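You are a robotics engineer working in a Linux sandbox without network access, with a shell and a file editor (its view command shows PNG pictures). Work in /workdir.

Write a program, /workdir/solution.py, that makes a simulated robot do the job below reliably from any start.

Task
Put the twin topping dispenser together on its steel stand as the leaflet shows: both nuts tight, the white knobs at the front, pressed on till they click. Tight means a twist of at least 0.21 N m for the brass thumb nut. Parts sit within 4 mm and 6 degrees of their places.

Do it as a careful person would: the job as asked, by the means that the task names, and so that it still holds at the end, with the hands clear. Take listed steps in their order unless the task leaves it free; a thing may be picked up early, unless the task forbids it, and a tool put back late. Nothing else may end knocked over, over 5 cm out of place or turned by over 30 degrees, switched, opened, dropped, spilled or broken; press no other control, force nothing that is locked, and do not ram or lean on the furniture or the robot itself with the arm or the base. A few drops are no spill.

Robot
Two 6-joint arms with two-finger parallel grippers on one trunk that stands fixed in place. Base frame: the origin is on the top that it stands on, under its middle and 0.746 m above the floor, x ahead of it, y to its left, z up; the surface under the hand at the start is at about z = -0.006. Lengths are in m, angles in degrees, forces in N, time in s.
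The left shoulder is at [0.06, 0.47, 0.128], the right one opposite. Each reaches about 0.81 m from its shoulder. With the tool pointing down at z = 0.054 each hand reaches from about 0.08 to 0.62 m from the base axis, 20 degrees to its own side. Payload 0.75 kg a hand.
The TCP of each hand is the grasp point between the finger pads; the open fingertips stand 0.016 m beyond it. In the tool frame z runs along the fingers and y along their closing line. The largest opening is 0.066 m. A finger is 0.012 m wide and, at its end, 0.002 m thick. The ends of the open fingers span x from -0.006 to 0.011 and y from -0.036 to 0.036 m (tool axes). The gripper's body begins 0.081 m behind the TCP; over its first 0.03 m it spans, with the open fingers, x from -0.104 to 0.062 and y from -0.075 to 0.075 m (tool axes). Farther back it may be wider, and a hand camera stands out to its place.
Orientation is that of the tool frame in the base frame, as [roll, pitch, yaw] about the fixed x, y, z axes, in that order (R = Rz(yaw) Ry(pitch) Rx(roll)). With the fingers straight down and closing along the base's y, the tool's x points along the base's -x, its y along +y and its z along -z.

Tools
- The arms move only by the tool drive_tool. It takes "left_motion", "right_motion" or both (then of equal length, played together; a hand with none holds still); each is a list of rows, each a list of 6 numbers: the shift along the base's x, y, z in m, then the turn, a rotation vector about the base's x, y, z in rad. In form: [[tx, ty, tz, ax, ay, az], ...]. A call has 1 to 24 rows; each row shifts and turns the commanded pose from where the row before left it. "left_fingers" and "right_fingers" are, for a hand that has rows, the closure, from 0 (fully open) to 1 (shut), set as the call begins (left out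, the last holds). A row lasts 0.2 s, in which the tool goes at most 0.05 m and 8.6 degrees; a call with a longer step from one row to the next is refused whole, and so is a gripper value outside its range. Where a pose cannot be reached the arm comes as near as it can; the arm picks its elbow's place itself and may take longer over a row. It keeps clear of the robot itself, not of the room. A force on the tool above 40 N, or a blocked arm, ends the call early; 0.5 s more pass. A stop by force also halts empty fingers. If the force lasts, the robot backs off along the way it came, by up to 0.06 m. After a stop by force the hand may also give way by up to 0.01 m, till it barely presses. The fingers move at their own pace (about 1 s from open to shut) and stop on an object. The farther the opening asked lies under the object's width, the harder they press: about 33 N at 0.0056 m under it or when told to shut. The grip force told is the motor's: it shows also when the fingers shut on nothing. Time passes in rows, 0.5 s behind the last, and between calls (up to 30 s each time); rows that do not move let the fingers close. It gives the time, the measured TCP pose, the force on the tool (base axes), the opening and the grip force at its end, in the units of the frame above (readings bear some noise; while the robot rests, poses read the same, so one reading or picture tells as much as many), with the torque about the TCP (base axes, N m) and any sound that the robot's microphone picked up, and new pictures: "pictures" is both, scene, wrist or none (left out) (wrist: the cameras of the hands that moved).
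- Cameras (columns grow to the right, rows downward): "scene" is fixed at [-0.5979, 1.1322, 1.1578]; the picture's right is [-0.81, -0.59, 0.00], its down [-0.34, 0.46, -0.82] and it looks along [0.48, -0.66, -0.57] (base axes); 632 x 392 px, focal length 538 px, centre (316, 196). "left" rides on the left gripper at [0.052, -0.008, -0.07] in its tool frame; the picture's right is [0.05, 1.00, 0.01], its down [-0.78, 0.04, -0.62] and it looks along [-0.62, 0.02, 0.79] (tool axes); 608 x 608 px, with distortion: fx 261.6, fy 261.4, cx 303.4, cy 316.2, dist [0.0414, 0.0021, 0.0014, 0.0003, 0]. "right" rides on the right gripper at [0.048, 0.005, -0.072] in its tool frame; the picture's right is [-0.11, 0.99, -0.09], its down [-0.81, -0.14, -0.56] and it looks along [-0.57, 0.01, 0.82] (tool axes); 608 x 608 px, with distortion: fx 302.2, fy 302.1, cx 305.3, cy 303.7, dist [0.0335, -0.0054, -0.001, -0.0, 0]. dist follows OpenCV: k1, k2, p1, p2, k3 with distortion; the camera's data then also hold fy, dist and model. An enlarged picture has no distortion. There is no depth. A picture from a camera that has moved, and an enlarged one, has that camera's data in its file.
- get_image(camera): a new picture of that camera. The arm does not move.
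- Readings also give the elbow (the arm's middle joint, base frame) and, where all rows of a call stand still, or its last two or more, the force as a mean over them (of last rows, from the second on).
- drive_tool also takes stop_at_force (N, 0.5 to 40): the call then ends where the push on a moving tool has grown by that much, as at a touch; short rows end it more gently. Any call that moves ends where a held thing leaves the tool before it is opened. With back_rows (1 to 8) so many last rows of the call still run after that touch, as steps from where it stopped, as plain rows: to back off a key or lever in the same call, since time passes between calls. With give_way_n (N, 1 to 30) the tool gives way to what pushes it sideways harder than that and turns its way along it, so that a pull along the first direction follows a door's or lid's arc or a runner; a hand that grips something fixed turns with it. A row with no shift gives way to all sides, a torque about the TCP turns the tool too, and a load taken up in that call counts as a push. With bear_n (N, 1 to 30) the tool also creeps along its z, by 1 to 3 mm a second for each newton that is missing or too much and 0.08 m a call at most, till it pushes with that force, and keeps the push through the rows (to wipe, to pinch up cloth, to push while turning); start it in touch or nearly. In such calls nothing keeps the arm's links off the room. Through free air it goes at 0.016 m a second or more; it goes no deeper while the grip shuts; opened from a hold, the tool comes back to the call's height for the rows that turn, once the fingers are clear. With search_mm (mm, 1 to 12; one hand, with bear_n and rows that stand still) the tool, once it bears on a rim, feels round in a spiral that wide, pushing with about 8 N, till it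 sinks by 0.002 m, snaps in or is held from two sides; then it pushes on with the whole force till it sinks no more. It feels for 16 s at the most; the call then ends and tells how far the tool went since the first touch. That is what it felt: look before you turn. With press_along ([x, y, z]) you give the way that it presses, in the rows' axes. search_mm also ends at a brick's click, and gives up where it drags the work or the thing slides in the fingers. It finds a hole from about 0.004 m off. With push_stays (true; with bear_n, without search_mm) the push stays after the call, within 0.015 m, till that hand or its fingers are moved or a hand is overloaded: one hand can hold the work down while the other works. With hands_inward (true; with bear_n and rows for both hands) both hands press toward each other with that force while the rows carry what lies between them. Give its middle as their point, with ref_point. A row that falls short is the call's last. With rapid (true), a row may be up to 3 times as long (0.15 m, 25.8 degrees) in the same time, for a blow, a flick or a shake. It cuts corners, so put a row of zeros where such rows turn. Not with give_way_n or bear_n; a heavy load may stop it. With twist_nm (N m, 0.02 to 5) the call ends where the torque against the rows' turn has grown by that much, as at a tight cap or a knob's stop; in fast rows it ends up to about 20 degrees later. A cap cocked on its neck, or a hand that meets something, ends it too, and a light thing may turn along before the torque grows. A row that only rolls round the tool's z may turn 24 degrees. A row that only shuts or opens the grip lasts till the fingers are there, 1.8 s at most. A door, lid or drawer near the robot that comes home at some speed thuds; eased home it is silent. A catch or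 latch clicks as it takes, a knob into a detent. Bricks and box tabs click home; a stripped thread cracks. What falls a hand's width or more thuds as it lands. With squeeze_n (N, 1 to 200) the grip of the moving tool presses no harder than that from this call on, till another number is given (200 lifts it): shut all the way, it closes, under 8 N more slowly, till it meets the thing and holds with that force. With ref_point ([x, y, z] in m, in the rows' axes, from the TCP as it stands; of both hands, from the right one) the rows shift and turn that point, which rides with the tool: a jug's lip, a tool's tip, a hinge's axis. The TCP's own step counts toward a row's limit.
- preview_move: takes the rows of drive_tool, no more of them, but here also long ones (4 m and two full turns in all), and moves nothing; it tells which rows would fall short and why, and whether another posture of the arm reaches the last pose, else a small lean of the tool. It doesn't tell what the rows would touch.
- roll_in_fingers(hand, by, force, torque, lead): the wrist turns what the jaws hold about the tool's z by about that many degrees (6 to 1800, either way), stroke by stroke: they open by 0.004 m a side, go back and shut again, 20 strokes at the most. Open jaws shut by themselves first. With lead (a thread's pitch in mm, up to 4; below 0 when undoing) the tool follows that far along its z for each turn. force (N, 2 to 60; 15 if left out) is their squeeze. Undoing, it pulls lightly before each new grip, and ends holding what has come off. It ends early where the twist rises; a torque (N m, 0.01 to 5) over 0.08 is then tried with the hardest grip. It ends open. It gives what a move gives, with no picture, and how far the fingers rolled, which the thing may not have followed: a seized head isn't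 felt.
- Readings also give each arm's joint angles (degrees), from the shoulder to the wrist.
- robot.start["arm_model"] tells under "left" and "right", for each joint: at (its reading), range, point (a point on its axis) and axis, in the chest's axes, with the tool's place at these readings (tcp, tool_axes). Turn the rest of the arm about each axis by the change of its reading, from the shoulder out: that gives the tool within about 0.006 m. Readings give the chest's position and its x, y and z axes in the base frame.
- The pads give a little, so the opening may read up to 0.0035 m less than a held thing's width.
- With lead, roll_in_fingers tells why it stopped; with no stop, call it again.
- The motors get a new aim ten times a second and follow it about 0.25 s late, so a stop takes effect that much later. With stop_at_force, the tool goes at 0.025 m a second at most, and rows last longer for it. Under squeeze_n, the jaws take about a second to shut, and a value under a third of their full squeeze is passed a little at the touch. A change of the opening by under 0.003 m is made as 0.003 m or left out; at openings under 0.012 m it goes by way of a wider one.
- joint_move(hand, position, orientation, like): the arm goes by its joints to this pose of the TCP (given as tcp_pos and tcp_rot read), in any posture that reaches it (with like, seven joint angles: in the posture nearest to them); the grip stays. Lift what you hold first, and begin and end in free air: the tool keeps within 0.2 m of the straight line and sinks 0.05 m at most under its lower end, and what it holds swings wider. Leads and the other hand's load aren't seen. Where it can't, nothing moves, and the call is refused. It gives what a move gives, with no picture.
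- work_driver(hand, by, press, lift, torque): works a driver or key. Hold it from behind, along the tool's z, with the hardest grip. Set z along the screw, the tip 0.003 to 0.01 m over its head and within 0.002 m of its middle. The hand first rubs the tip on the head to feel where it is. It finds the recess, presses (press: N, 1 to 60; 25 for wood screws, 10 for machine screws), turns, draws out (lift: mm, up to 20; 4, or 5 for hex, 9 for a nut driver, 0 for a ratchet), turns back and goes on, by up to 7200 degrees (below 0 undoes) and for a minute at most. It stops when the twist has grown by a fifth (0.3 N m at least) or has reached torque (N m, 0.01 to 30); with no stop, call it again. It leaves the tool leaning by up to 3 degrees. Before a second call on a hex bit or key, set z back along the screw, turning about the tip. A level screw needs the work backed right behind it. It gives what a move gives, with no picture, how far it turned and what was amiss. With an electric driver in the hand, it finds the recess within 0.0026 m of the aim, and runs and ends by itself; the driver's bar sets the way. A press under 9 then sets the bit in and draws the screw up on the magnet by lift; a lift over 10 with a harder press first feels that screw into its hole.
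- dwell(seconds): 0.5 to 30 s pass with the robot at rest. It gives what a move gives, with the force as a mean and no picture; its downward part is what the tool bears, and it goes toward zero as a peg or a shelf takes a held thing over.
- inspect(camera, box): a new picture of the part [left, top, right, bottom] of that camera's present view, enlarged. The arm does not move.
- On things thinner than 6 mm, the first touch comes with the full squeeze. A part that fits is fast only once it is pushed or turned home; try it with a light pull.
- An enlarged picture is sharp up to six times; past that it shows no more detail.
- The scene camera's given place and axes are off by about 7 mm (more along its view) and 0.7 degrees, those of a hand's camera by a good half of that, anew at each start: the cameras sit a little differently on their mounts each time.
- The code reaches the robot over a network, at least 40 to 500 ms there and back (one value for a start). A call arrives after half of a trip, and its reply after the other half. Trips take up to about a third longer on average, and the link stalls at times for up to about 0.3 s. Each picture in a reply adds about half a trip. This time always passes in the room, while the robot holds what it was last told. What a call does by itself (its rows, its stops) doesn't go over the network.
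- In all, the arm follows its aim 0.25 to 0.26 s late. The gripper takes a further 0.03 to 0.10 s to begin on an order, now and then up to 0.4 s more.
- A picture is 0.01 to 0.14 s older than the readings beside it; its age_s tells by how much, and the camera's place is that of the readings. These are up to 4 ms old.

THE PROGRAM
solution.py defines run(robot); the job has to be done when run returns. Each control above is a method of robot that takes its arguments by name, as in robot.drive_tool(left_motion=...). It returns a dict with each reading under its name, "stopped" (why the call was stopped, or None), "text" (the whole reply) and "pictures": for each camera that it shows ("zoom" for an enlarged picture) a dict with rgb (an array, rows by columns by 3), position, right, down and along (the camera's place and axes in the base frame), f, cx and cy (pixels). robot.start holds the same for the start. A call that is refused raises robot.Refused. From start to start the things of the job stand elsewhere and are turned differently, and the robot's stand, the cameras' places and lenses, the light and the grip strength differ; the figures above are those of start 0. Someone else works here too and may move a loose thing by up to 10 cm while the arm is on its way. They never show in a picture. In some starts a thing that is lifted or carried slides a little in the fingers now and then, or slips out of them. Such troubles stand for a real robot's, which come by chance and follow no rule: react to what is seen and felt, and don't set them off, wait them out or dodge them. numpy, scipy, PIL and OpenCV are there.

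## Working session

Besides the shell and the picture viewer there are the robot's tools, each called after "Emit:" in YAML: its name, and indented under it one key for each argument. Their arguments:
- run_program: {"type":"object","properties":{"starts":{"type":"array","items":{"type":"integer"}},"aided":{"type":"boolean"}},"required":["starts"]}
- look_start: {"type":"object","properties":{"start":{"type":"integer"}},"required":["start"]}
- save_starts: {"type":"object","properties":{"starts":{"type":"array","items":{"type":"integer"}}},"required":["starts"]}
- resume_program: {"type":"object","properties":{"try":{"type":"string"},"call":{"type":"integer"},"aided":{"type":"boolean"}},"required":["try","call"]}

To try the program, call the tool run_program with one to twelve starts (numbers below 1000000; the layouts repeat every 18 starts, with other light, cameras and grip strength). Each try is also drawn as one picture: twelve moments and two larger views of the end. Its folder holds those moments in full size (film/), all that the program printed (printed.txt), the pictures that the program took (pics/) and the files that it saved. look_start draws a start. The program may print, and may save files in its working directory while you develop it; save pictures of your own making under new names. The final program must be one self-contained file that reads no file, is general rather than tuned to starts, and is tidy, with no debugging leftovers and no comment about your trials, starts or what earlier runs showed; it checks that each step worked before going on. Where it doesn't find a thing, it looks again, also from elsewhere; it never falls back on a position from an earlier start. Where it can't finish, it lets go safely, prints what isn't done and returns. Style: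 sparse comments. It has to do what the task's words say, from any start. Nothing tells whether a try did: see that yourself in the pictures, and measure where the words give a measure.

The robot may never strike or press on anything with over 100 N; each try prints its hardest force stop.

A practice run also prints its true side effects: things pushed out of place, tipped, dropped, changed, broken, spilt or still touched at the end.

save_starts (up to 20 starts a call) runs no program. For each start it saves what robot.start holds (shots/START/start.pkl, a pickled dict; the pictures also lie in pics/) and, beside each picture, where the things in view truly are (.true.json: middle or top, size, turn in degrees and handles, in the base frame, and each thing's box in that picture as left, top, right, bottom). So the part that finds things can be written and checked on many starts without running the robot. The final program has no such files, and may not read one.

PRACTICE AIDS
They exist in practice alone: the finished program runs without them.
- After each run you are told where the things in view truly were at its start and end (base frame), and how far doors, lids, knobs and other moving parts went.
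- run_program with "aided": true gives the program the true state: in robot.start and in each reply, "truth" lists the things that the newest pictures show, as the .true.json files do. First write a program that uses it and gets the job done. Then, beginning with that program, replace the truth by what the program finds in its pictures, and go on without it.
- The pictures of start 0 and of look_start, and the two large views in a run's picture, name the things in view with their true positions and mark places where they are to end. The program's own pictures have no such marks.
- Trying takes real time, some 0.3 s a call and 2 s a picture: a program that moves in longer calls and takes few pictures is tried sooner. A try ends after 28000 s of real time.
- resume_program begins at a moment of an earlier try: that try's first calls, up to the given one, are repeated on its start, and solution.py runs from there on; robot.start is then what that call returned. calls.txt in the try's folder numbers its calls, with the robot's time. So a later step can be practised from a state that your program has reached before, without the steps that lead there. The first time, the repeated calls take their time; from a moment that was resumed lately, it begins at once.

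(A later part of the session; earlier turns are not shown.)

```bash
cd /workdir && ls && wc -l src/*.py dev/*.py && cat dev/go.sh && cat build.py && cat dev/x_dev.py dev/x_full.py
```

```text
build.py
dev
pics
runs
shots
solution.py
src
start0
   176 src/10_geom.py
   147 src/20_views.py
   116 src/30_shapes.py
    92 src/32_parts.py
    30 src/35_robot.py
   158 src/40_fit.py
   179 src/45_find.py
   308 src/60_motion.py
   197 src/65_plan.py
   364 src/70_job.py
  1785 dev/core.py
    51 dev/data.py
    23 dev/data0.py
     6 dev/ed.py
    15 dev/fake.py
    37 dev/fitkin.py
    37 dev/fitkin2.py
    44 dev/kin0.py
    19 dev/mont.py
    11 dev/offline.py
    23 dev/pick_survey.py
    14 dev/plot.py
    93 dev/shapefit.py
    17 dev/t_find.py
    15 dev/t_plan.py
    79 dev/texba.py
    14 dev/x_a.py
    62 dev/x_dev.py
    28 dev/x_fric.py
    13 dev/x_fric2.py
     8 dev/x_full.py
    15 dev/x_survey.py
  4176 total
#!/bin/bash
# go.sh [run call]
cd /workdir; if [ -n "$1" ]; then sed -i "1s/.*/RESUME=('$1',$2)/" dev/x_full.py; else sed -i "1s/.*/RESUME=None/" dev/x_full.py; fi
python3 build.py dev/x_dev.py dev/x_full.py && python3 -m pyflakes dev/core.py 2>/dev/null | grep -v "'log'\|'show'\|'checkpoint'"; python3 -c "import ast;ast.parse(open('solution.py').read())"
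import glob,sys,os
os.chdir('/workdir')
src='\n\n'.join(open(f).read() for f in sorted(glob.glob('src/*.py')))
open('dev/core.py','w').write(src)
if len(sys.argv)>1:
    open('solution.py','w').write(src if sys.argv[1]=='final' else src+'\n\n'+'\n\n'.join(open(f).read() for f in sys.argv[1:]))
import resource,pickle,time,os,sys,traceback
np.set_printoptions(suppress=True,linewidth=200,precision=2,legacy='1.25')
class Tap:
    def __init__(s,robot,n=0): s.r=robot; s.start=robot.start; s.Refused=robot.Refused; s.n=n; s.log=[]
    def __getattr__(s,name):
        def f(**k):
            s.n+=1; r=getattr(s.r,name)(**k); s.log+=[(name,dict(k),r)]*(s.n<40)
            x=' | '.join(l for l in r['text'].split('\n') if l and not l.startswith(('left_','right_','left joints','right joints','chest','time','stops so far')))
            if x and name not in('get_image','inspect'): log('  >',name,x[:400])
            return r
        return f
def fmt(x):
    if isinstance(x,np.ndarray) and x.shape==(6,): return '['+' '.join(f'{v:.1f}' for v in x[:3]/MM)+' | '+' '.join(f'{v:.1f}' for v in x[3:]/DEG)+']'
    if isinstance(x,np.ndarray) and x.shape==(3,): return '['+' '.join(f'{v:.1f}' for v in (x/MM if abs(x).max()<.7 else x))+']'
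    if isinstance(x,float): return f'{x:.3g}'
    return str(x)
def log(*a):
    print(TAP.n,*map(fmt,a),file=open('log.txt','a') if isinstance(TAP,Tap) else None)
    if isinstance(TAP,Tap) and str(a[0]) in('DONE','ERROR','LOST','FAILED'): print(TAP.n,*map(fmt,a))
def show(tag,views,bodies,size=450):
    ims=[]
    for v in views:
        im=(255*(v.rgb[...,::-1]/255.)**.7).astype(np.uint8); P=[Outline(v,b,JOB.bodies,gap=3).pixels for b in bodies]; im=np.ascontiguousarray(im)
        for j,px in enumerate(P):
            for p in px: cv2.circle(im,tuple((p*16).astype(int)),6,(0,255,255) if j else (255,0,255),-1,cv2.LINE_AA,4)
        ims.append(cv2.resize(im[::-1,::-1],(608,608)))
    cv2.imwrite(f'v{TAP.n:03d}_{tag}.jpg',np.hstack(ims),[1,92])
    dump(f'v{TAP.n:03d}_{tag}.pkl',views,bodies)
def state(j):
    return dict(rests=[(s.high,p) for s,p in j.rests],n=TAP.n,table=j.table,scale=j.scale,arms=[(a.errors,(a.lags,a.rising,a.aim),a.bracket) for a in j.arms],reply={k:v for k,v in j.reply.items() if k!='pictures'},
      bodies=[(b.kind,round(b.shape.high[1]/shape_of(b.kind,1.).high[1],4),b.pose if isinstance(b.holder,Arm) else b.placed,isinstance(b.holder,Arm) and b.holder.side) for b in j.bodies],built={k:j.bodies.index(b) for k,b in j.built.items()})
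def dump(f,views,bodies): pickle.dump((state(JOB),[v.raw for v in views],[JOB.bodies.index(b) for b in bodies if b in JOB.bodies]),open(f,'wb'))
def restore(j,s):
    j.table,j.scale=s['table'],s['scale']; A={a.side:a for a in j.arms}; j.reply=s['reply']; j.bodies=[]
    for a,(e,l,b) in zip(j.arms,s['arms']): a.bracket=b; a.set_errors(e); a.lags,a.rising,a.aim=l[:3]; a.read(j.reply)
    for k,sc,p,h in s['bodies']:
        b=Body(k,shape_of(k,sc),p); j.bodies.append(b)
        if h: b.holder=A[h]; A[h].held=b; A[h].held_width=A[h].width
    j.rests=[(Shape([box(*h/MM)]),p) for h,p in s.get('rests',[])]
    j.built={k:j.bodies[i] for k,i in s['built'].items()}
    for k,b in j.built.items():
        if k[0]!='stand': b.hand_to(j.support(*k))
    j.lenses={a:View(j.robot.start['pictures'][a.side],a,j.arms,j.robot.start) for a in j.arms}
_vi=View.__init__
def _vinit(s,p,arm,arms,reply): _vi(s,p,arm,arms,reply); s.raw=(p,arm.side,{k:v for k,v in reply.items() if k!='pictures'})
View.__init__=_vinit
def checkpoint(): pickle.dump(state(JOB),open(f'c{TAP.n}.pkl','wb')); log('checkpoint',round(time.time()-T0),'s cpu',round(time.process_time()),'MB',resource.getrusage(0).ru_maxrss//1024)
def begin(robot,resume=None):
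    global TAP,JOB,T0
    T0=time.time(); TAP=Tap(robot)
    if robot.start.get('time',0)>1:
        d,n=resume; TAP.start=pickle.load(open(f'/workdir/runs/{d}/start.pkl','rb')); TAP.n=n
    pickle.dump(TAP.start,open('start.pkl','wb')); JOB=Job(TAP)
    if TAP.n:
        restore(JOB,pickle.load(open(f'/workdir/runs/{d}/c{n}.pkl','rb')))
    return JOB
def save_survey():
    L=[]
    for name,k,r in TAP.log:
        if name=='drive_tool': last=r
        if name=='get_image': L.append((k['camera'],r['pictures'][k['camera']],last))
    pickle.dump((TAP.start,L),open('log.pkl','wb'))
RESUME=('017_start2',520)
def run(robot):
    job=begin(robot,RESUME)
    try:
        if not job.bodies: job.survey(); save_survey(); TAP.log=[]
        job.assemble(); log('DONE')
    except Exception: log('ERROR',traceback.format_exc()[-700:])
    checkpoint()
```

```bash
cd /workdir && cat src/70_job.py
```

```text
# ---------------------------------------------------------------- the job

# hand poses of the first look round: x, y to the arm's own side, z, then inward turn, pitch and roll in degrees
SURVEY = [(0.31, 0.48, 0.22, -10, -25, 10), (0.39, 0.44, 0.2, 40, 5, 0), (0.32, 0.41, 0.28, 90, -25, -10),
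          (0.23, 0.38, 0.28, 130, -25, -5), (0.4, 0.18, 0.28, 140, -20, -15), (0.34, 0.11, 0.2, 75, 25, 0),
          (0.33, 0.29, 0.28, 50, -15, -20), (0.25, 0.15, 0.2, 30, 0, 10), (0.39, 0.14, 0.28, -50, -20, 15),
          (0.17, 0.21, 0.28, -10, -15, 5), (0.19, 0.2, 0.28, 20, -20, 10)]
# what each part sits on, its place in that one's frame and how deep it goes in, in mm
SEATS = {"dish": ("stand", (0, 0, 13.5), 4),
         "bridge": ("stand", (0, 0, POST_TOP), STUD_TOP - POST_TOP),
         "nut": ("stand", (0, POST_Y, POST_TOP + 8), 12),
         "chute": ("bridge", (0, WINDOW_Y, -16), 24),
         "wheel": ("chute", (0, 0, 52.5), 22),
         "hopper": ("chute", (0, 0, 44), 10),
         "knob": ("wheel", (-44, 0, 0), 15),
         "lid": ("hopper", (0, 0, 117), 8)}
IN_HAND = np.repeat([3 * MM, 3 * DEG], 3)
SEATED = np.array([0.4 * MM, 0.4 * MM, 0.2 * MM, 0.1 * DEG, 0.1 * DEG, 0.4 * DEG])
STANDING = np.array([MM, MM, 0.05 * MM, 0.01 * DEG, 0.01 * DEG, 0.5 * DEG])
THREAD = 8.5 * MM
STROKE = 158 * DEG
TIGHT = 0.35
FULL_SQUEEZE = 200
# how far the waist may be aimed ahead for a lasting push; a harder one is cut short by the robot
STEADY_LEAD = 6.5 * DEG


class Job(Rig):
    def __init__(self, robot):
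        super().__init__(robot)
        self.lenses, self.built = {}, {}

    def survey(self):
        for arm in sorted(self.arms, key=lambda a: -abs(a.tool[1, 3])):
            self.park(arm)
        views = []
        for pose in SURVEY:
            self.drive({arm: [arm.posture(*pose)] for arm in self.arms}, opening=OPENING)
            views += [self.view(arm) for arm in self.arms]
        self.lenses = {view.arm: view for view in views}
        self.table, agreeing = calibrate(views, self.arms)
        colours = top_colours(views, self.table)
        self.scale = rough_scale(("stand", "bridge"), self.table, colours, views)
        for kind, count in COUNTS.items():
            scale = rough_scale((kind,), self.table, colours, views) if kind == "leaflet" else self.scale
            self.bodies += find(kind, count, scale, self.table, colours, views, self.bodies, self.fixtures)
            for _ in range(4 * (kind == "bridge")):
                self.scale = round(self.scale * growth(self.bodies, views, self.bodies), 4)
                for body in self.bodies:
                    body.shape = shape_of(body.kind, self.scale)
                    fit({body: LYING}, best_views(body, views, self.bodies, 9), self.bodies, 1.5 * MM, 0.5 * MM)
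        self.built["stand", 0] = self.bodies[0]
        self.rests = [(Shape([box(*b.shape.high / MM + 18)]), b.pose) for b in self.bodies if b.kind in ("bridge", "knob")]
        log(self.scale, self.table, agreeing, [(b.kind, round(b.agreement, 2)) for b in self.bodies])

    def look_around(self, point):
        """Views of the table around a point, from several sides."""
        views = []
        for arm in sorted(self.arms, key=lambda a: norm(a.shoulder - point)):
            options = list(sights(self, arm, point, 0.36, (45, 60, 75)))
            chosen = []
            for _ in range(min(len(options), 4 - len(views))):
                chosen.append(max(options, key=lambda o: o[0][2] * np.prod([norm(o[0] - c[0]) for c in chosen])))
                self.park(self.other(arm))
                self.travel(arm, chosen[-1][1], opening=OPENING)
                views.append(self.view(arm))
        return views

    def find_again(self, body):
        point = np.r_[body.placed[:2, 3], self.table]
        self.bodies.remove(body)
        views = self.look_around(point)
        found = find(body.kind, 1, self.scale, self.table, top_colours(views, self.table), views, self.bodies, self.fixtures)
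        log("again", len(views), [(b.pose[:3, 3], b.agreement) for b in found])
        self.bodies += found
        show("again", views, found)

    def faces_as_thought(self, knob):
        """Looks at one end of a loose knob and corrects which way round it is taken to lie."""
        point, axis = knob.pose[:3, 3], knob.pose[:3, 0]
        blockers = self.fixtures + [(b.shape, b.placed) for b in self.bodies if b is not knob]
        options = [(abs(sight @ axis) - norm(arm.shoulder - point) / 2, arm, q) for arm in self.arms for distance in (0.25, 0.34)
                   for sight, q in sights(self, arm, point, distance, (35, 45, 55, 65))
                   if not hidden(point + distance * sight, point[None], blockers)[0]]
        if not options:
            return True
        _, arm, q = max(options, key=lambda option: option[0])
        self.park(self.other(arm))
        self.travel(arm, q, opening=OPENING)
        view = self.close_view(arm, self.lenses[arm], point, 0.07)
        self.confirm(knob, view)
        if bored_end(knob, view) > 0:
            return True
        knob.pose = knob.pose @ turn(z=np.pi)
        return False

    def confirm(self, body, view):
        before = body.pose
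        fit({body: LYING}, [view], self.bodies)
        log("look", between(before, body.pose), agreement(body, [view], self.bodies))
        show("look", [view], [body])
        if agreement(body, [view], self.bodies) < 0.3:
            raise Lost(body, "has been moved")

    def loose(self, kind):
        return [b for b in self.bodies if b.kind == kind and b not in self.built.values()]

    def support(self, kind, side):
        below = SEATS[kind][0]
        return self.built[below, 0 if below in ("stand", "bridge") else side]

    def seat(self, kind, side):
        place = np.array(SEATS[kind][1]) * [1, side, 1]
        return self.support(kind, side).placed @ shift(*place * MM * self.scale)

    def way_out(self, kind):
        """The direction in which a part leaves its seat."""
        return -self.built["stand", 0].pose[:3, 0] if kind == "knob" else UP

    def plan(self, body, side):
        seats = [self.seat(body.kind, side) @ T for T in same_poses(body.kind)]
        return transfers(self, body, seats, shift(*self.way_out(body.kind) * (SEATS[body.kind][2] * MM * self.scale + 0.022)))

    def close_on(self, body, arm, grip):
        """Goes in on a body from just before it and grips it."""
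        tips = np.array([[0, -0.03, FINGERTIP], [0, 0.03, FINGERTIP]])
        above = body.placed @ grip.backed(0.006)
        self.move(arm, above, opening=grip.opening(12 * MM))
        self.settle(arm, above, np.array([1, 1, 2]) * MM, tips)
        self.move(arm, body.placed @ grip.pose, 0.25)
        self.settle(arm, body.placed @ grip.pose, 1.2 * MM, tips, 2)
        self.set_fingers(arm, 0, squeeze_n=FULL_SQUEEZE)
        log("width", arm.width, grip.width, between(body.placed @ grip.pose, arm.tool))
        if abs(arm.width - grip.width) > 4 * MM:
            self.back_off(arm, grip, 12 * MM)
            return False
        return True

    def back_off(self, arm, grip, play=7 * MM):
        self.set_fingers(arm, grip.opening(play))
        self.move(arm, arm.tool @ shift(z=-grip.depth - 0.025))

    def pick(self, body, arm, grip):
        self.park(self.other(arm))
        self.travel(arm, arm.readings(body.pose @ grip.backed(0.03)), opening=OPENING)
        self.confirm(body, self.view(arm))
        if not self.close_on(body, arm, grip):
            raise Lost(body, "was not gripped")
        arm.take(body)
        self.move(arm, shift(z=0.05) @ arm.tool, 0.3)

    def put_down(self, body, arm, grip, pose):
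        self.travel(arm, arm.readings(shift(z=0.04) @ pose @ grip.pose))
        fit({body: IN_HAND}, [self.view(arm)], self.bodies, 4 * MM, 0.5 * MM)
        self.move(arm, shift(z=8 * MM) @ pose @ inv(body.pose), 0.2)
        self.move(arm, shift(z=-MM) @ pose @ inv(body.pose), 0.08, touching=True)
        arm.let_go()
        body.pose = shift(*(body.pose - pose)[:2, 3]) @ pose
        self.back_off(arm, grip)

    def built_spreads(self):
        return {b: SEATED if b.holder else STANDING for b in self.built.values()}

    def measure(self, arm, support, spots, radius, stations):
        """Finds how the thing in an arm's hand stands to the dispenser, with the other arm looking on."""
        body, watcher, views = arm.held, self.other(arm), []
        for q in stations:
            if np.abs(q - watcher.q).max() > 3 * DEG:
                self.travel(watcher, q, opening=OPENING)
            views += [self.close_view(watcher, self.lenses[watcher], spot, radius) for spot in spots]
        views.append(self.view(arm))
        before = body.placed, support.placed
        fit({body: IN_HAND}, views, self.bodies, 4 * MM, MM)
        fit({**self.built_spreads(), body: IN_HAND}, views, self.bodies, 1.5 * MM, 0.25 * MM, steady=False)
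        log("measure", between(before[0], body.placed), between(before[1], support.placed), [round(agreement(b, [v], self.bodies), 2) for b in (body, support) for v in views])
        show("measure", views, [body, support])

    def lower_in(self, body, side, arm, pose):
        """Lines a part up over its seat and lets it down; a nut only as far as the thread."""
        kind, support = body.kind, self.support(body.kind, side)
        short = THREAD * self.scale * (kind == "nut")
        entry = SEATS[kind][2] * MM * self.scale - short
        seat = inv(support.placed) @ shift(z=short) @ pose
        self.travel(arm, arm.readings(shift(z=short + entry + 0.022) @ pose @ inv(body.pose)))
        self.move(arm, shift(z=short + entry + 0.012) @ pose @ inv(body.pose))
        ends = {"dish": (-0.07, 0.07), "bridge": (-0.11, 0.11)}.get(kind, (0,))
        spots = apply(support.placed @ seat, [(0, y, 0) for y in ends]) + UP * entry
        stations = viewpoints(self, self.other(arm), [body, support], spots, 0.065)
        corners = np.array(rectangle(*np.minimum(body.shape.high[:2], [0.025, 0.125]), 0))
        for attempt in range(9):
            self.measure(arm, support, spots, 0.05 if kind == "nut" else 0.07, stations[-1:] if attempt else stations)
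            heights = (apply(body.placed, corners) - apply(support.placed @ seat, corners))[:, 2]
            log("at", between(support.placed @ seat, body.placed), heights.min() / MM, heights.max() / MM)
            goal = support.placed @ seat @ inv(body.pose)
            if heights.max() < (2 if short else 1.3) * MM:
                return
            if heights.max() < entry - 1.5 * MM:
                self.move(arm, shift(z=-2 * MM) @ goal, 0.1, touching=True)
                self.wiggle(arm, body.placed[:3, 3], MM)
                continue
            if attempt:
                self.move(arm, shift(z=entry + 10 * MM) @ goal, 0.15, touching=True)
            for z in (6, 3):
                self.move(arm, shift(z=entry + z * MM) @ goal, 0.1)
            self.trim(arm, shift(z=entry) @ goal, body.pose[:3, 3], norm(corners[0, :2]))
            self.dip(arm, between(goal, arm.tool)[2] - entry + 4.5 * MM)
            if not short:
                self.wiggle(arm, body.placed[:3, 3], 1.8 * MM)
        raise Failed(f"a {kind} does not go into its seat")

    def screw_on(self, nut, side, arm):
        """Runs a nut down its stud, stroke by stroke, and tightens it."""
        width, opening = arm.width, arm.width + 0.016
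        arm.let_go()
        for stroke in range(16):
            resisted = self.spin(arm, STROKE - arm.q[5], 15 * DEG, 0, twist_nm=0.12, squeeze_n=11)
            log("stroke", stroke, between(self.seat("nut", side), arm.tool)[:3], arm.q[5] / DEG, arm.width)
            if arm.width < width - 4 * MM:
                self.move(arm, shift(z=0.04) @ arm.tool, opening=opening)
                raise Lost(nut, "fell off its stud")
            self.spin(arm, -(60 * DEG if resisted else STROKE) - arm.q[5], 22 * DEG, opening)
            if resisted:
                tight = self.spin(arm, 75 * DEG, 3 * DEG, 0, twist_nm=TIGHT, squeeze_n=FULL_SQUEEZE)
                log("tight", arm.q[5] / DEG, self.reply[arm.side + "_ft_torque"])
                if "torque" in (tight or ""):
                    nut.pose = self.seat("nut", side)
                    return
            if stroke == 2:
                self.dip(arm, 3 * MM)
        raise Failed("a nut does not get tight")

    def slide_on(self, knob, side, arm, pose):
        """Lines a knob up with its shaft and works it on, with a light hand, up to its catch."""
        wheel, entry = self.support("knob", side), SEATS["knob"][2] * MM * self.scale
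        seat = inv(wheel.placed) @ pose
        self.travel(arm, arm.readings(pose @ shift(-entry - 0.022) @ inv(knob.pose)))
        self.move(arm, pose @ shift(-entry - 0.01) @ inv(knob.pose))
        spots = [apply(wheel.placed, (wheel.shape.low[0], 0, 0))]
        stations = viewpoints(self, self.other(arm), [knob, wheel], spots, 0.04)
        for _ in range(3):
            self.measure(arm, wheel, spots, 0.06, stations)
            home = wheel.placed @ seat
            self.settle(arm, home @ shift(-entry - 4 * MM) @ inv(knob.pose), 0.8 * MM)
            for gap in (entry + MM, entry - 4 * MM):
                point = knob.placed[:3, 3]
                self.drive({arm: [arm.q + arm.steering(point) @ (apply(home, (-gap, 0, 0)) - point)]}, 0.06, touching=True)
            for push in (1.5, 1.5, 2, 2, 3, 3):
                self.work_along(arm, knob.placed[:3, 3], home, push)
                log("slide", push, apply(inv(home), knob.placed[:3, 3]))
                if apply(inv(home), knob.placed[:3, 3])[0] > -1.5 * MM:
                    self.work_along(arm, knob.placed[:3, 3], home, 2)
                    break
            self.measure(arm, wheel, spots, 0.06, stations[-1:])
            log("on", apply(inv(wheel.holder.placed), knob.placed[:3, 3]) / self.scale)
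            if apply(inv(wheel.holder.placed), knob.placed[:3, 3])[0] > (SEATS["knob"][1][0] - 2.5) * MM * self.scale:
                return
            self.move(arm, home @ shift(-entry - 0.01) @ inv(knob.pose), 0.1, touching=True)
        raise Failed("a knob does not go onto its shaft")

    def press_home(self, knob, side, arm):
        """Presses a knob, ever harder, till it clicks, while the other hand holds the dispenser down by its hopper."""
        helper, hopper = self.other(arm), self.built["hopper", side]
        inward = -self.way_out("knob")
        give = arm.give(knob.placed[:3, 3]) @ inward
        grip = steadying_grip(self, helper, hopper, arm.q + 28 * give)
        if grip:
            self.travel(helper, helper.readings(hopper.placed @ grip.backed(0.03)), opening=OPENING)
        steadied = bool(grip) and self.close_on(hopper, helper, grip)
        hold = steadied * helper.give(helper.tool[:3, 3]) @ (-0.8 * UP - 0.1 * inward)
        aims = {a: a.inverse(a.aim) for a in self.arms}
        aims[arm][0] = arm.q[0]
        steady = STEADY_LEAD / abs(give[0])
        for push in (12, 16, 19, 22, 25, 28, 32, 35):
            self.play({arm: arm.rows_to(aims[arm] + min(push, steady) * give, 5) + [STILL],
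                       helper: helper.rows_to(aims[helper] + push * hold, 3)})
            clicked = self.heard_click()
            if not clicked and push > steady:
                self.play({arm: arm.rows_to(aims[arm] + push * give, 1) + [STILL] * 3}, rapid=True)
                clicked = self.heard_click()
            log("push", push, steady, list(arm.force), apply(inv(hopper.holder.placed), knob.placed[:3, 3]), clicked)
            if clicked:
                break
        if not self.reply["stopped"]:
            self.play({a: a.rows_to(aims[a], 6) for a in self.arms})
        if steadied:
            self.back_off(helper, grip, 12 * MM)
        if not clicked:
            self.move(arm, shift(*-0.04 * inward) @ arm.tool, 0.1, touching=True)
            raise Failed("a knob does not click")

    def heard_click(self):
        return any(word in str(self.reply.get("heard")) for word in ("snap", "click"))

    def check(self, kind, side, arm):
        """Looks whether a part sits in its seat; if not, it counts as loose again."""
        body, watcher = self.built[kind, side], self.other(arm)
        views = [self.close_view(watcher, self.lenses[watcher], body.placed[:3, 3], max(0.07, body.shape.radius)), self.view(arm)]
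        fit({**self.built_spreads(), body: IN_HAND}, views, self.bodies, 2 * MM, 0.25 * MM, steady=False)
        miss = between(np.eye(4), inv(self.seat(kind, side)) @ body.placed)
        log("seated", miss, agreement(body, views, self.bodies))
        show("seated", views, [body, body.holder])
        if norm(miss[:3]) > 3.5 * MM or norm(miss[4 if kind in ("wheel", "knob") else 3:]) > 4.5 * DEG:
            self.built.pop((kind, side)).hand_to(None)
            raise Failed(f"a {kind} does not sit right")

    def open_sides(self, kind):
        return [side for side in ((0,) if COUNTS[kind] == 1 else (1, -1)) if (kind, side) not in self.built]

    def choose(self, kind):
        """The part of a kind to be moved next, the side that it is for, and the transfers that take it there."""
        bodies, sides = self.loose(kind), self.open_sides(kind)
        plans = {pair: self.plan(*pair) for pair in itertools.product(bodies, sides)}
        pairs = min((list(zip(bodies, order)) for order in itertools.permutations(sides)),
                    key=lambda pairs: sum(min(plans[pair][1], 1000) for pair in pairs))
        pair = min(pairs, key=lambda pair: plans[pair][1])
        if not plans[pair][0]:
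            raise Failed(f"no hand can bring a {kind} to its seat")
        return *pair, plans[pair][0]

    def install(self, kind):
        """Puts a part of this kind in its seat, or else one transfer nearer to it."""
        body, side, ((arm, grip, pose), *later) = self.choose(kind)
        log("==", kind, side, arm.side, len(later), "lean", np.arccos(-grip.pose[2, 2]) / DEG, grip.width, (arm.readings(pose @ grip.pose) / DEG).round().tolist())
        if kind == "knob" and not self.faces_as_thought(body):
            return
        self.pick(body, arm, grip)
        if later:
            return self.put_down(body, arm, grip, pose)
        if kind == "knob":
            self.slide_on(body, side, arm, pose)
            self.press_home(body, side, arm)
        else:
            self.lower_in(body, side, arm, pose)
        if kind == "nut":
            self.screw_on(body, side, arm)
        else:
            arm.let_go()
        self.back_off(arm, grip)
        body.pose = min((body.pose @ T for T in same_poses(kind) if kind != "wheel"),
                        key=lambda T: apart(T, self.seat(kind, side))[1], default=body.pose)
        body.hand_to(self.support(kind, side))
        self.built[kind, side] = body
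        self.check(kind, side, arm)

    def assemble(self):
        tries = collections.Counter()
        while kinds := [kind for kind in SEATS if self.open_sides(kind)]:
            checkpoint()
            tries[kinds[0]] += 1
            if tries[kinds[0]] > 9:
                raise Failed(f"too many tries with a {kinds[0]}")
            try:
                self.install(kinds[0])
            except Lost as lost:
                log("LOST", lost)
                self.find_again(lost.body)
        for arm in self.arms:
            self.park(arm)


def run(robot):
    job = Job(robot)
    job.survey()
    job.assemble()
```

```bash
cd /workdir && cat src/60_motion.py
```

```text
# ---------------------------------------------------------------- moving the arms

OPENING = 0.066
FINGERTIP = 0.016
PARKED = (0.32, 0.44, 0.27, 10)
ROWS_PER_CALL = 24
STILL = [0.0] * 6
ROW_LIMIT = np.array([0.045, 7.5 * DEG])
FRICTION_LAG = np.array([0.11, 0.5, 0.3, 0.03, 0.06, 0.03]) * DEG
STIFFNESS = np.array([65, 400, 340, 117, 110, 16])
GRAVITY_LAG = np.array([0, -0.58, -0.24, 0, -0.33, 0]) * DEG


class Arm(Chain):
    """One arm's present state."""

    def __init__(self, side, start):
        super().__init__(side, start)
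        self.held, self.held_width = None, 0.0
        self.rising = np.zeros(6, bool)
        self.read(start)
        self.reset_aim()

    def read(self, reply):
        self.q = self.inverse(read_pose(reply, self.side))
        self.width = reply[self.side + "_gripper_width"]
        self.force = np.array(reply[self.side + "_force"])

    @property
    def tool(self):
        return self.actual(self.q)

    placed = tool

    def pose_in(self, view):
        return view.tools[self]

    def take(self, body):
        body.hand_to(self)
        self.held, self.held_width = body, self.width

    def let_go(self):
        body, self.held = self.held, None
        body.hand_to(None)
        return body

    def posture(self, x, y, z, inward, pitch=0, roll=0):
        """Joint angles for a hand pose on this arm's own side, with angles in degrees."""
        lean = turn(y=-pitch * DEG) @ turn(x=-self.out * roll * DEG)
        return self.inverse(shift(x, self.out * y, z) @ turn(z=-self.out * inward * DEG) @ lean @ DOWN)

    def line(self, goal, start=None):
        """Joint angles along a straight way of the tool."""
        start = self.tool if start is None else start
        count = int(max(np.array(apart(start, goal)) / [0.025, 6 * DEG])) + 1
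        return [self.readings(stepped(start, between(start, goal) * (k + 1) / count)) for k in range(count)]

    def paced(self, path, pace):
        """The path cut into steps of one row each, eased at both ends."""
        steps = []
        for a, b in zip([self.q] + list(path), path):
            speeds = [self.jacobian(q, self.forward(q)[:3, 3]) @ (b - a) for q in np.linspace(a, b, 5)]
            count = int((norm(np.reshape(speeds, (5, 2, 3))) / ROW_LIMIT).max() / pace) + 1
            steps += list(np.linspace(a, b, count + 1)[1:])
        if len(steps) > 2:
            steps = [(self.q * 2 + steps[0]) / 3] + steps[:-1] + [(steps[-2] + 3 * steps[-1]) / 4, steps[-1]]
        return steps + steps[-1:]

    def rows(self, steps):
        """Rows that take the joints through these readings, aiming past each by what the joint lags behind."""
        rows, q, aims = [], self.q, self.inverse(self.aim)
        for step in steps:
            moving = np.abs(step - q) > 1e-6
            self.rising = np.where(moving, step > q, self.rising)
            aims = np.where(moving, step + self.lag, aims)
            row = between(self.aim, self.forward(aims))
            row /= max(1, (norm(row.reshape(2, 3)) / ROW_LIMIT).max() / 1.1)
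            rows.append(row.round(7).tolist())
            q, self.aim = step, stepped(self.aim, row)
        return rows

    def rows_to(self, aims, count):
        row = between(self.aim, self.forward(aims)) / count
        self.aim = self.forward(aims)
        return [row.tolist()] * count

    def give(self, point):
        """How far the joints must be aimed ahead for each newton with which a point is to push."""
        return (self.jacobian(self.q + self.offsets, point)[:3] / STIFFNESS).T

    def steering(self, point):
        """How the joints that run freely, the waist and the wrist, must turn to shift a point."""
        turns = np.zeros((6, 3))
        turns[[0, 3, 4]] = np.linalg.pinv(self.jacobian(self.q + self.offsets, point)[:3, [0, 3, 4]], 0.02)
        return turns

    @property
    def lag(self):
        return np.where(self.rising, self.lags[1], self.lags[0])

    def learn(self, start, goal):
        """Corrects the lags by how far a move through free air fell short."""
        short = np.clip(goal - self.q, -DEG, DEG) * (np.abs(goal - start) > 1e-6)
        self.lags += short * np.where([~self.rising, self.rising], 0.7, [0.4, 0.3, 0.4, 0.6, 0.6, 0.6])

    def reset_aim(self):
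        self.lags = GRAVITY_LAG + np.outer([-1, 1], FRICTION_LAG)
        self.aim = self.forward(self.q + self.lag)


def spiral(radius, turns):
    """Points in a plane, as complex numbers, that wind out to a radius and back."""
    share = np.linspace(0, 1, 6 * turns + 1)[1:]
    return radius * np.sin(np.pi * share) ** 0.7 * np.exp(2j * np.pi * turns * share)


def gap_between(first, second, enough):
    """About how far two (shape, pose) pairs are apart, if that is less than enough."""
    gap = enough
    for (shape, pose), (other, other_pose) in ((first, second), (second, first)):
        T = inv(other_pose) @ pose
        middle = apply(T, shape.middle)
        if norm(middle - np.clip(middle, other.low, other.high)) > shape.radius + enough:
            break
        points = apply(T, shape.sparse)
        outside = norm(points - np.clip(points, other.low, other.high))
        if outside.min() < gap:
            near = outside < gap
            gap = min(gap, np.maximum(other.depth(points[near]), np.where(outside[near] > 0, outside[near], -1)).min())
    return gap


class Rig:
    """The robot and what it knows of the things around it."""

    def __init__(self, robot):
        self.robot, self.reply = robot, robot.start
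        self.arms = [Arm(side, robot.start) for side in ("left", "right")]
        self.table, self.scale = 0.0, 1.0
        self.bodies, self.rests = [], []
        self.fixtures = [(POLE, np.eye(4))] + [(FOOT, shift(*a.shoulder[:2])) for a in self.arms]

    def other(self, arm):
        return self.arms[arm is self.arms[0]]

    def call(self, tool, **arguments):
        self.reply = getattr(self.robot, tool)(**arguments)
        for arm in self.arms:
            arm.read(self.reply)
            if self.reply["stopped"]:
                arm.reset_aim()
        for arm in self.arms:
            if arm.held and arm.width < 0.5 * arm.held_width:
                raise Lost(arm.let_go(), "slipped out of the fingers")
        return self.reply

    def play(self, rows, opening=None, **options):
        """Plays rows for each arm named. Tells why it was stopped, if it was."""
        count = max(map(len, rows.values()))
        for first in range(0, count, ROWS_PER_CALL):
            for arm, own in rows.items():
                options[arm.side + "_motion"] = (own + [STILL] * count)[first:min(count, first + ROWS_PER_CALL)]
                if opening is not None:
                    options[arm.side + "_fingers"] = float(np.clip(1 - opening / OPENING, 0, 1))
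            if self.call("drive_tool", **options)["stopped"]:
                break
        return self.reply["stopped"]

    def drive(self, paths, pace=0.8, touching=False, **options):
        starts = {arm: arm.q for arm in paths}
        stopped = self.play({arm: arm.rows(arm.paced(path, pace)) for arm, path in paths.items()}, **options)
        if not stopped and not touching:
            for arm, path in paths.items():
                arm.learn(starts[arm], path[-1])
        return stopped

    def clearance(self, arm, q, width=None, skip=(), pieces=slice(4), enough=0.03):
        """The least gap between an arm, with what it holds, and everything else."""
        moving = robot_bodies(arm, q, arm.width if width is None else width)[pieces]
        if arm.held and arm.held not in skip:
            moving.append((arm.held.shape, arm.actual(q) @ arm.held.pose))
        other = self.other(arm)
        standing = [(b.shape, b.placed) for b in self.bodies if b not in skip and b.holder is not arm] + self.fixtures
        if other not in skip:
            standing += robot_bodies(other, other.q, other.width)
        gap = min(enough, min(apply(pose, shape.corners)[:, 2].min() for shape, pose in moving) - self.table)
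        for pair in itertools.product(moving, standing):
            if gap > 0:
                gap = gap_between(*pair, gap)
        return gap

    def route(self, arm, goal, caution=1.0):
        """A free path of joint angles to the goal: straight if it can be, else over or around things."""
        ends = [(arm.actual(q)[:3, 3], 0.7 * self.clearance(arm, q)) for q in (arm.q, goal)]

        def free(a, b):
            for q in np.linspace(a, b, int(np.abs(b - a) @ [30, 30, 25, 12, 12, 7]) + 3)[1:]:
                point = arm.actual(q)[:3, 3]
                needed = caution * min([0.025] + [max(gap, 0) + 0.12 * norm(point - end) for end, gap in ends])
                if self.clearance(arm, q, enough=needed + MM) < needed:
                    return False
            return True

        def raised(q, height, back):
            T = shift(z=height) @ shift(-back * np.cos(q[0]), -back * np.sin(q[0])) @ arm.forward(q)
            return np.clip(arm.inverse(T), JOINT_LOW, JOINT_HIGH)

        detours = ((0.04, 0), (0.09, 0), (0.16, 0), (0.24, 0.03), (0.03, 0.08), (0.1, 0.15))
        nodes = [arm.q, goal, arm.posture(*PARKED), arm.posture(0.3, 0.25, 0.33, 40, 25)]
        nodes += [raised(q, *detour) for q in (arm.q, goal) for detour in detours]
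        lengths = norm((np.array(nodes)[:, None] - nodes) * [1, 1, 0.8, 0.3, 0.3, 0.15]) + 0.01
        checked = set()
        while True:
            before = dijkstra(lengths, indices=0, return_predecessors=True)[1]
            if before[1] < 0 and caution > 0.3:
                return self.route(arm, goal, caution / 2)
            if before[1] < 0:
                raise Failed(f"the {arm.side} arm has no free way")
            way = [1]
            while way[0]:
                way.insert(0, before[way[0]])
            for leg in zip(way, way[1:]):
                if leg not in checked and not free(nodes[leg[0]], nodes[leg[1]]):
                    lengths[leg] = 0
                    break
                checked.add(leg)
            else:
                return [nodes[i] for i in way[1:]]

    def travel(self, arm, goal, **options):
        arm.reset_aim()
        stopped = self.drive({arm: self.route(arm, goal)}, 0.6 if arm.held else 0.8, **options)
        if stopped:
            raise Failed(f"the {arm.side} arm was stopped on its way: {stopped}")

    def park(self, arm):
        if np.abs(arm.q - arm.posture(*PARKED)).max() > 5 * DEG:
            self.travel(arm, arm.posture(*PARKED))

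    def view(self, arm):
        return View(self.robot.get_image(camera=arm.side)["pictures"][arm.side], arm, self.arms, self.reply)

    def close_view(self, arm, lens, point, radius):
        """An enlarged picture of the space around a point. The lens is any full view of that arm's camera."""
        lens = lens.seen_from(arm.tool @ arm.mount)
        pixels = lens.project(point + radius * np.r_[lens.pose[:3, :2].T, -lens.pose[:3, :2].T])
        half = np.clip(np.ptp(pixels, axis=0).max() / 2, 45, 300)
        middle = np.clip(pixels.mean(0), half, lens.size - half)
        box = [int(edge) for edge in np.r_[middle - half, middle + half]]
        return View(self.robot.inspect(camera=arm.side, box=box)["pictures"]["zoom"], arm, self.arms, self.reply)

    def move(self, arm, goal, pace=0.4, **options):
        return self.drive({arm: arm.line(goal)}, pace, **options)

    def settle(self, arm, goal, tolerance, points=np.zeros((1, 3)), tries=5):
        """Corrects the tool till these points of its frame are within the tolerance, given along the base's axes."""
        for left in range(tries, -1, -1):
            miss = np.abs(apply(goal, points) - apply(arm.tool, points)).max(0)
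            if (miss < tolerance).all() or not left:
                return miss
            self.move(arm, goal)

    def trim(self, arm, goal, point, radius, tolerance=0.25 * MM):
        """Trims the wrist till the shoulder alone can bring this point of the tool frame, and the heading, to the goal's.

        The joints stick and slip, so each is left alone once it is right.
        """
        for left in range(8, -1, -1):
            here = apply(arm.tool, point)
            effect = arm.jacobian(arm.q + arm.offsets, here)[np.ix_([0, 1, 2, 5], [1, 3, 4, 5])] * [[1], [1], [1], [radius]]
            miss = np.r_[apply(goal, point) - here, between(arm.tool, goal)[5] * radius]
            change = np.linalg.solve(effect.T @ effect + 2e-5 * np.eye(4), effect.T @ miss)[1:]
            off = np.abs(change) * norm(effect.T[1:]) > tolerance * (1 + (8 - left) / 8)
            if not off.any() or not left:
                log("trim", 8 - left, change * norm(effect.T[1:]), between(goal, arm.tool))
                return
            self.drive({arm: [arm.q + np.r_[0, 0, 0, change * off]]})

    def dip(self, arm, depth):
        """Lowers the tool by the shoulder alone."""
        lever = norm(arm.tool[:2, 3] - arm.shoulder[:2])
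        self.drive({arm: [arm.q + np.eye(6)[1] * depth / lever]}, 0.06, touching=True)

    def wiggle(self, arm, point, radius):
        """Leads a point round in a level spiral, out and back, by the wrist alone."""
        effect = arm.jacobian(arm.q + arm.offsets, point)[[0, 1, 5], 3:]
        shifts = np.outer(spiral(radius, 3), [1, 1j, 0]).real
        steps = shifts @ effect @ np.linalg.inv(effect.T @ effect + 1e-3 * np.eye(3))
        self.drive({arm: list(arm.q + np.c_[0 * steps, steps])}, touching=True)

    def work_along(self, arm, point, frame, push):
        """Pushes a point lightly along the x axis of a frame while leading it round that axis."""
        steering, axes = arm.steering(point), frame[:3, :3]
        aims = np.where(steering.any(1), arm.q + arm.lags.mean(0), arm.inverse(arm.aim))
        aims += arm.give(point) @ axes[:, 0] * push
        shifts = np.outer(spiral(3 * MM, 2), [0, 1, 1j]).real - apply(inv(frame), point) * [0, 1, 1]
        self.play({arm: [arm.rows_to(aims + steering @ axes @ step, 1)[0] for step in shifts]})

    def spin(self, arm, angle, step, opening, **options):
        """Sets the fingers, then rolls the hand about its axis."""
        count = int(abs(angle) / step) + 1
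        row = np.r_[0, 0, 0, arm.aim[:3, 2] * angle / count].tolist()
        arm.aim = arm.aim @ turn(z=angle)
        return self.play({arm: [STILL] * 3 + [row] * count}, opening, **options)

    def set_fingers(self, arm, opening, **options):
        rows = 2 + int(abs(opening - arm.width) / 0.012)
        self.drive({arm: [arm.q] * rows}, opening=opening, **options)
```

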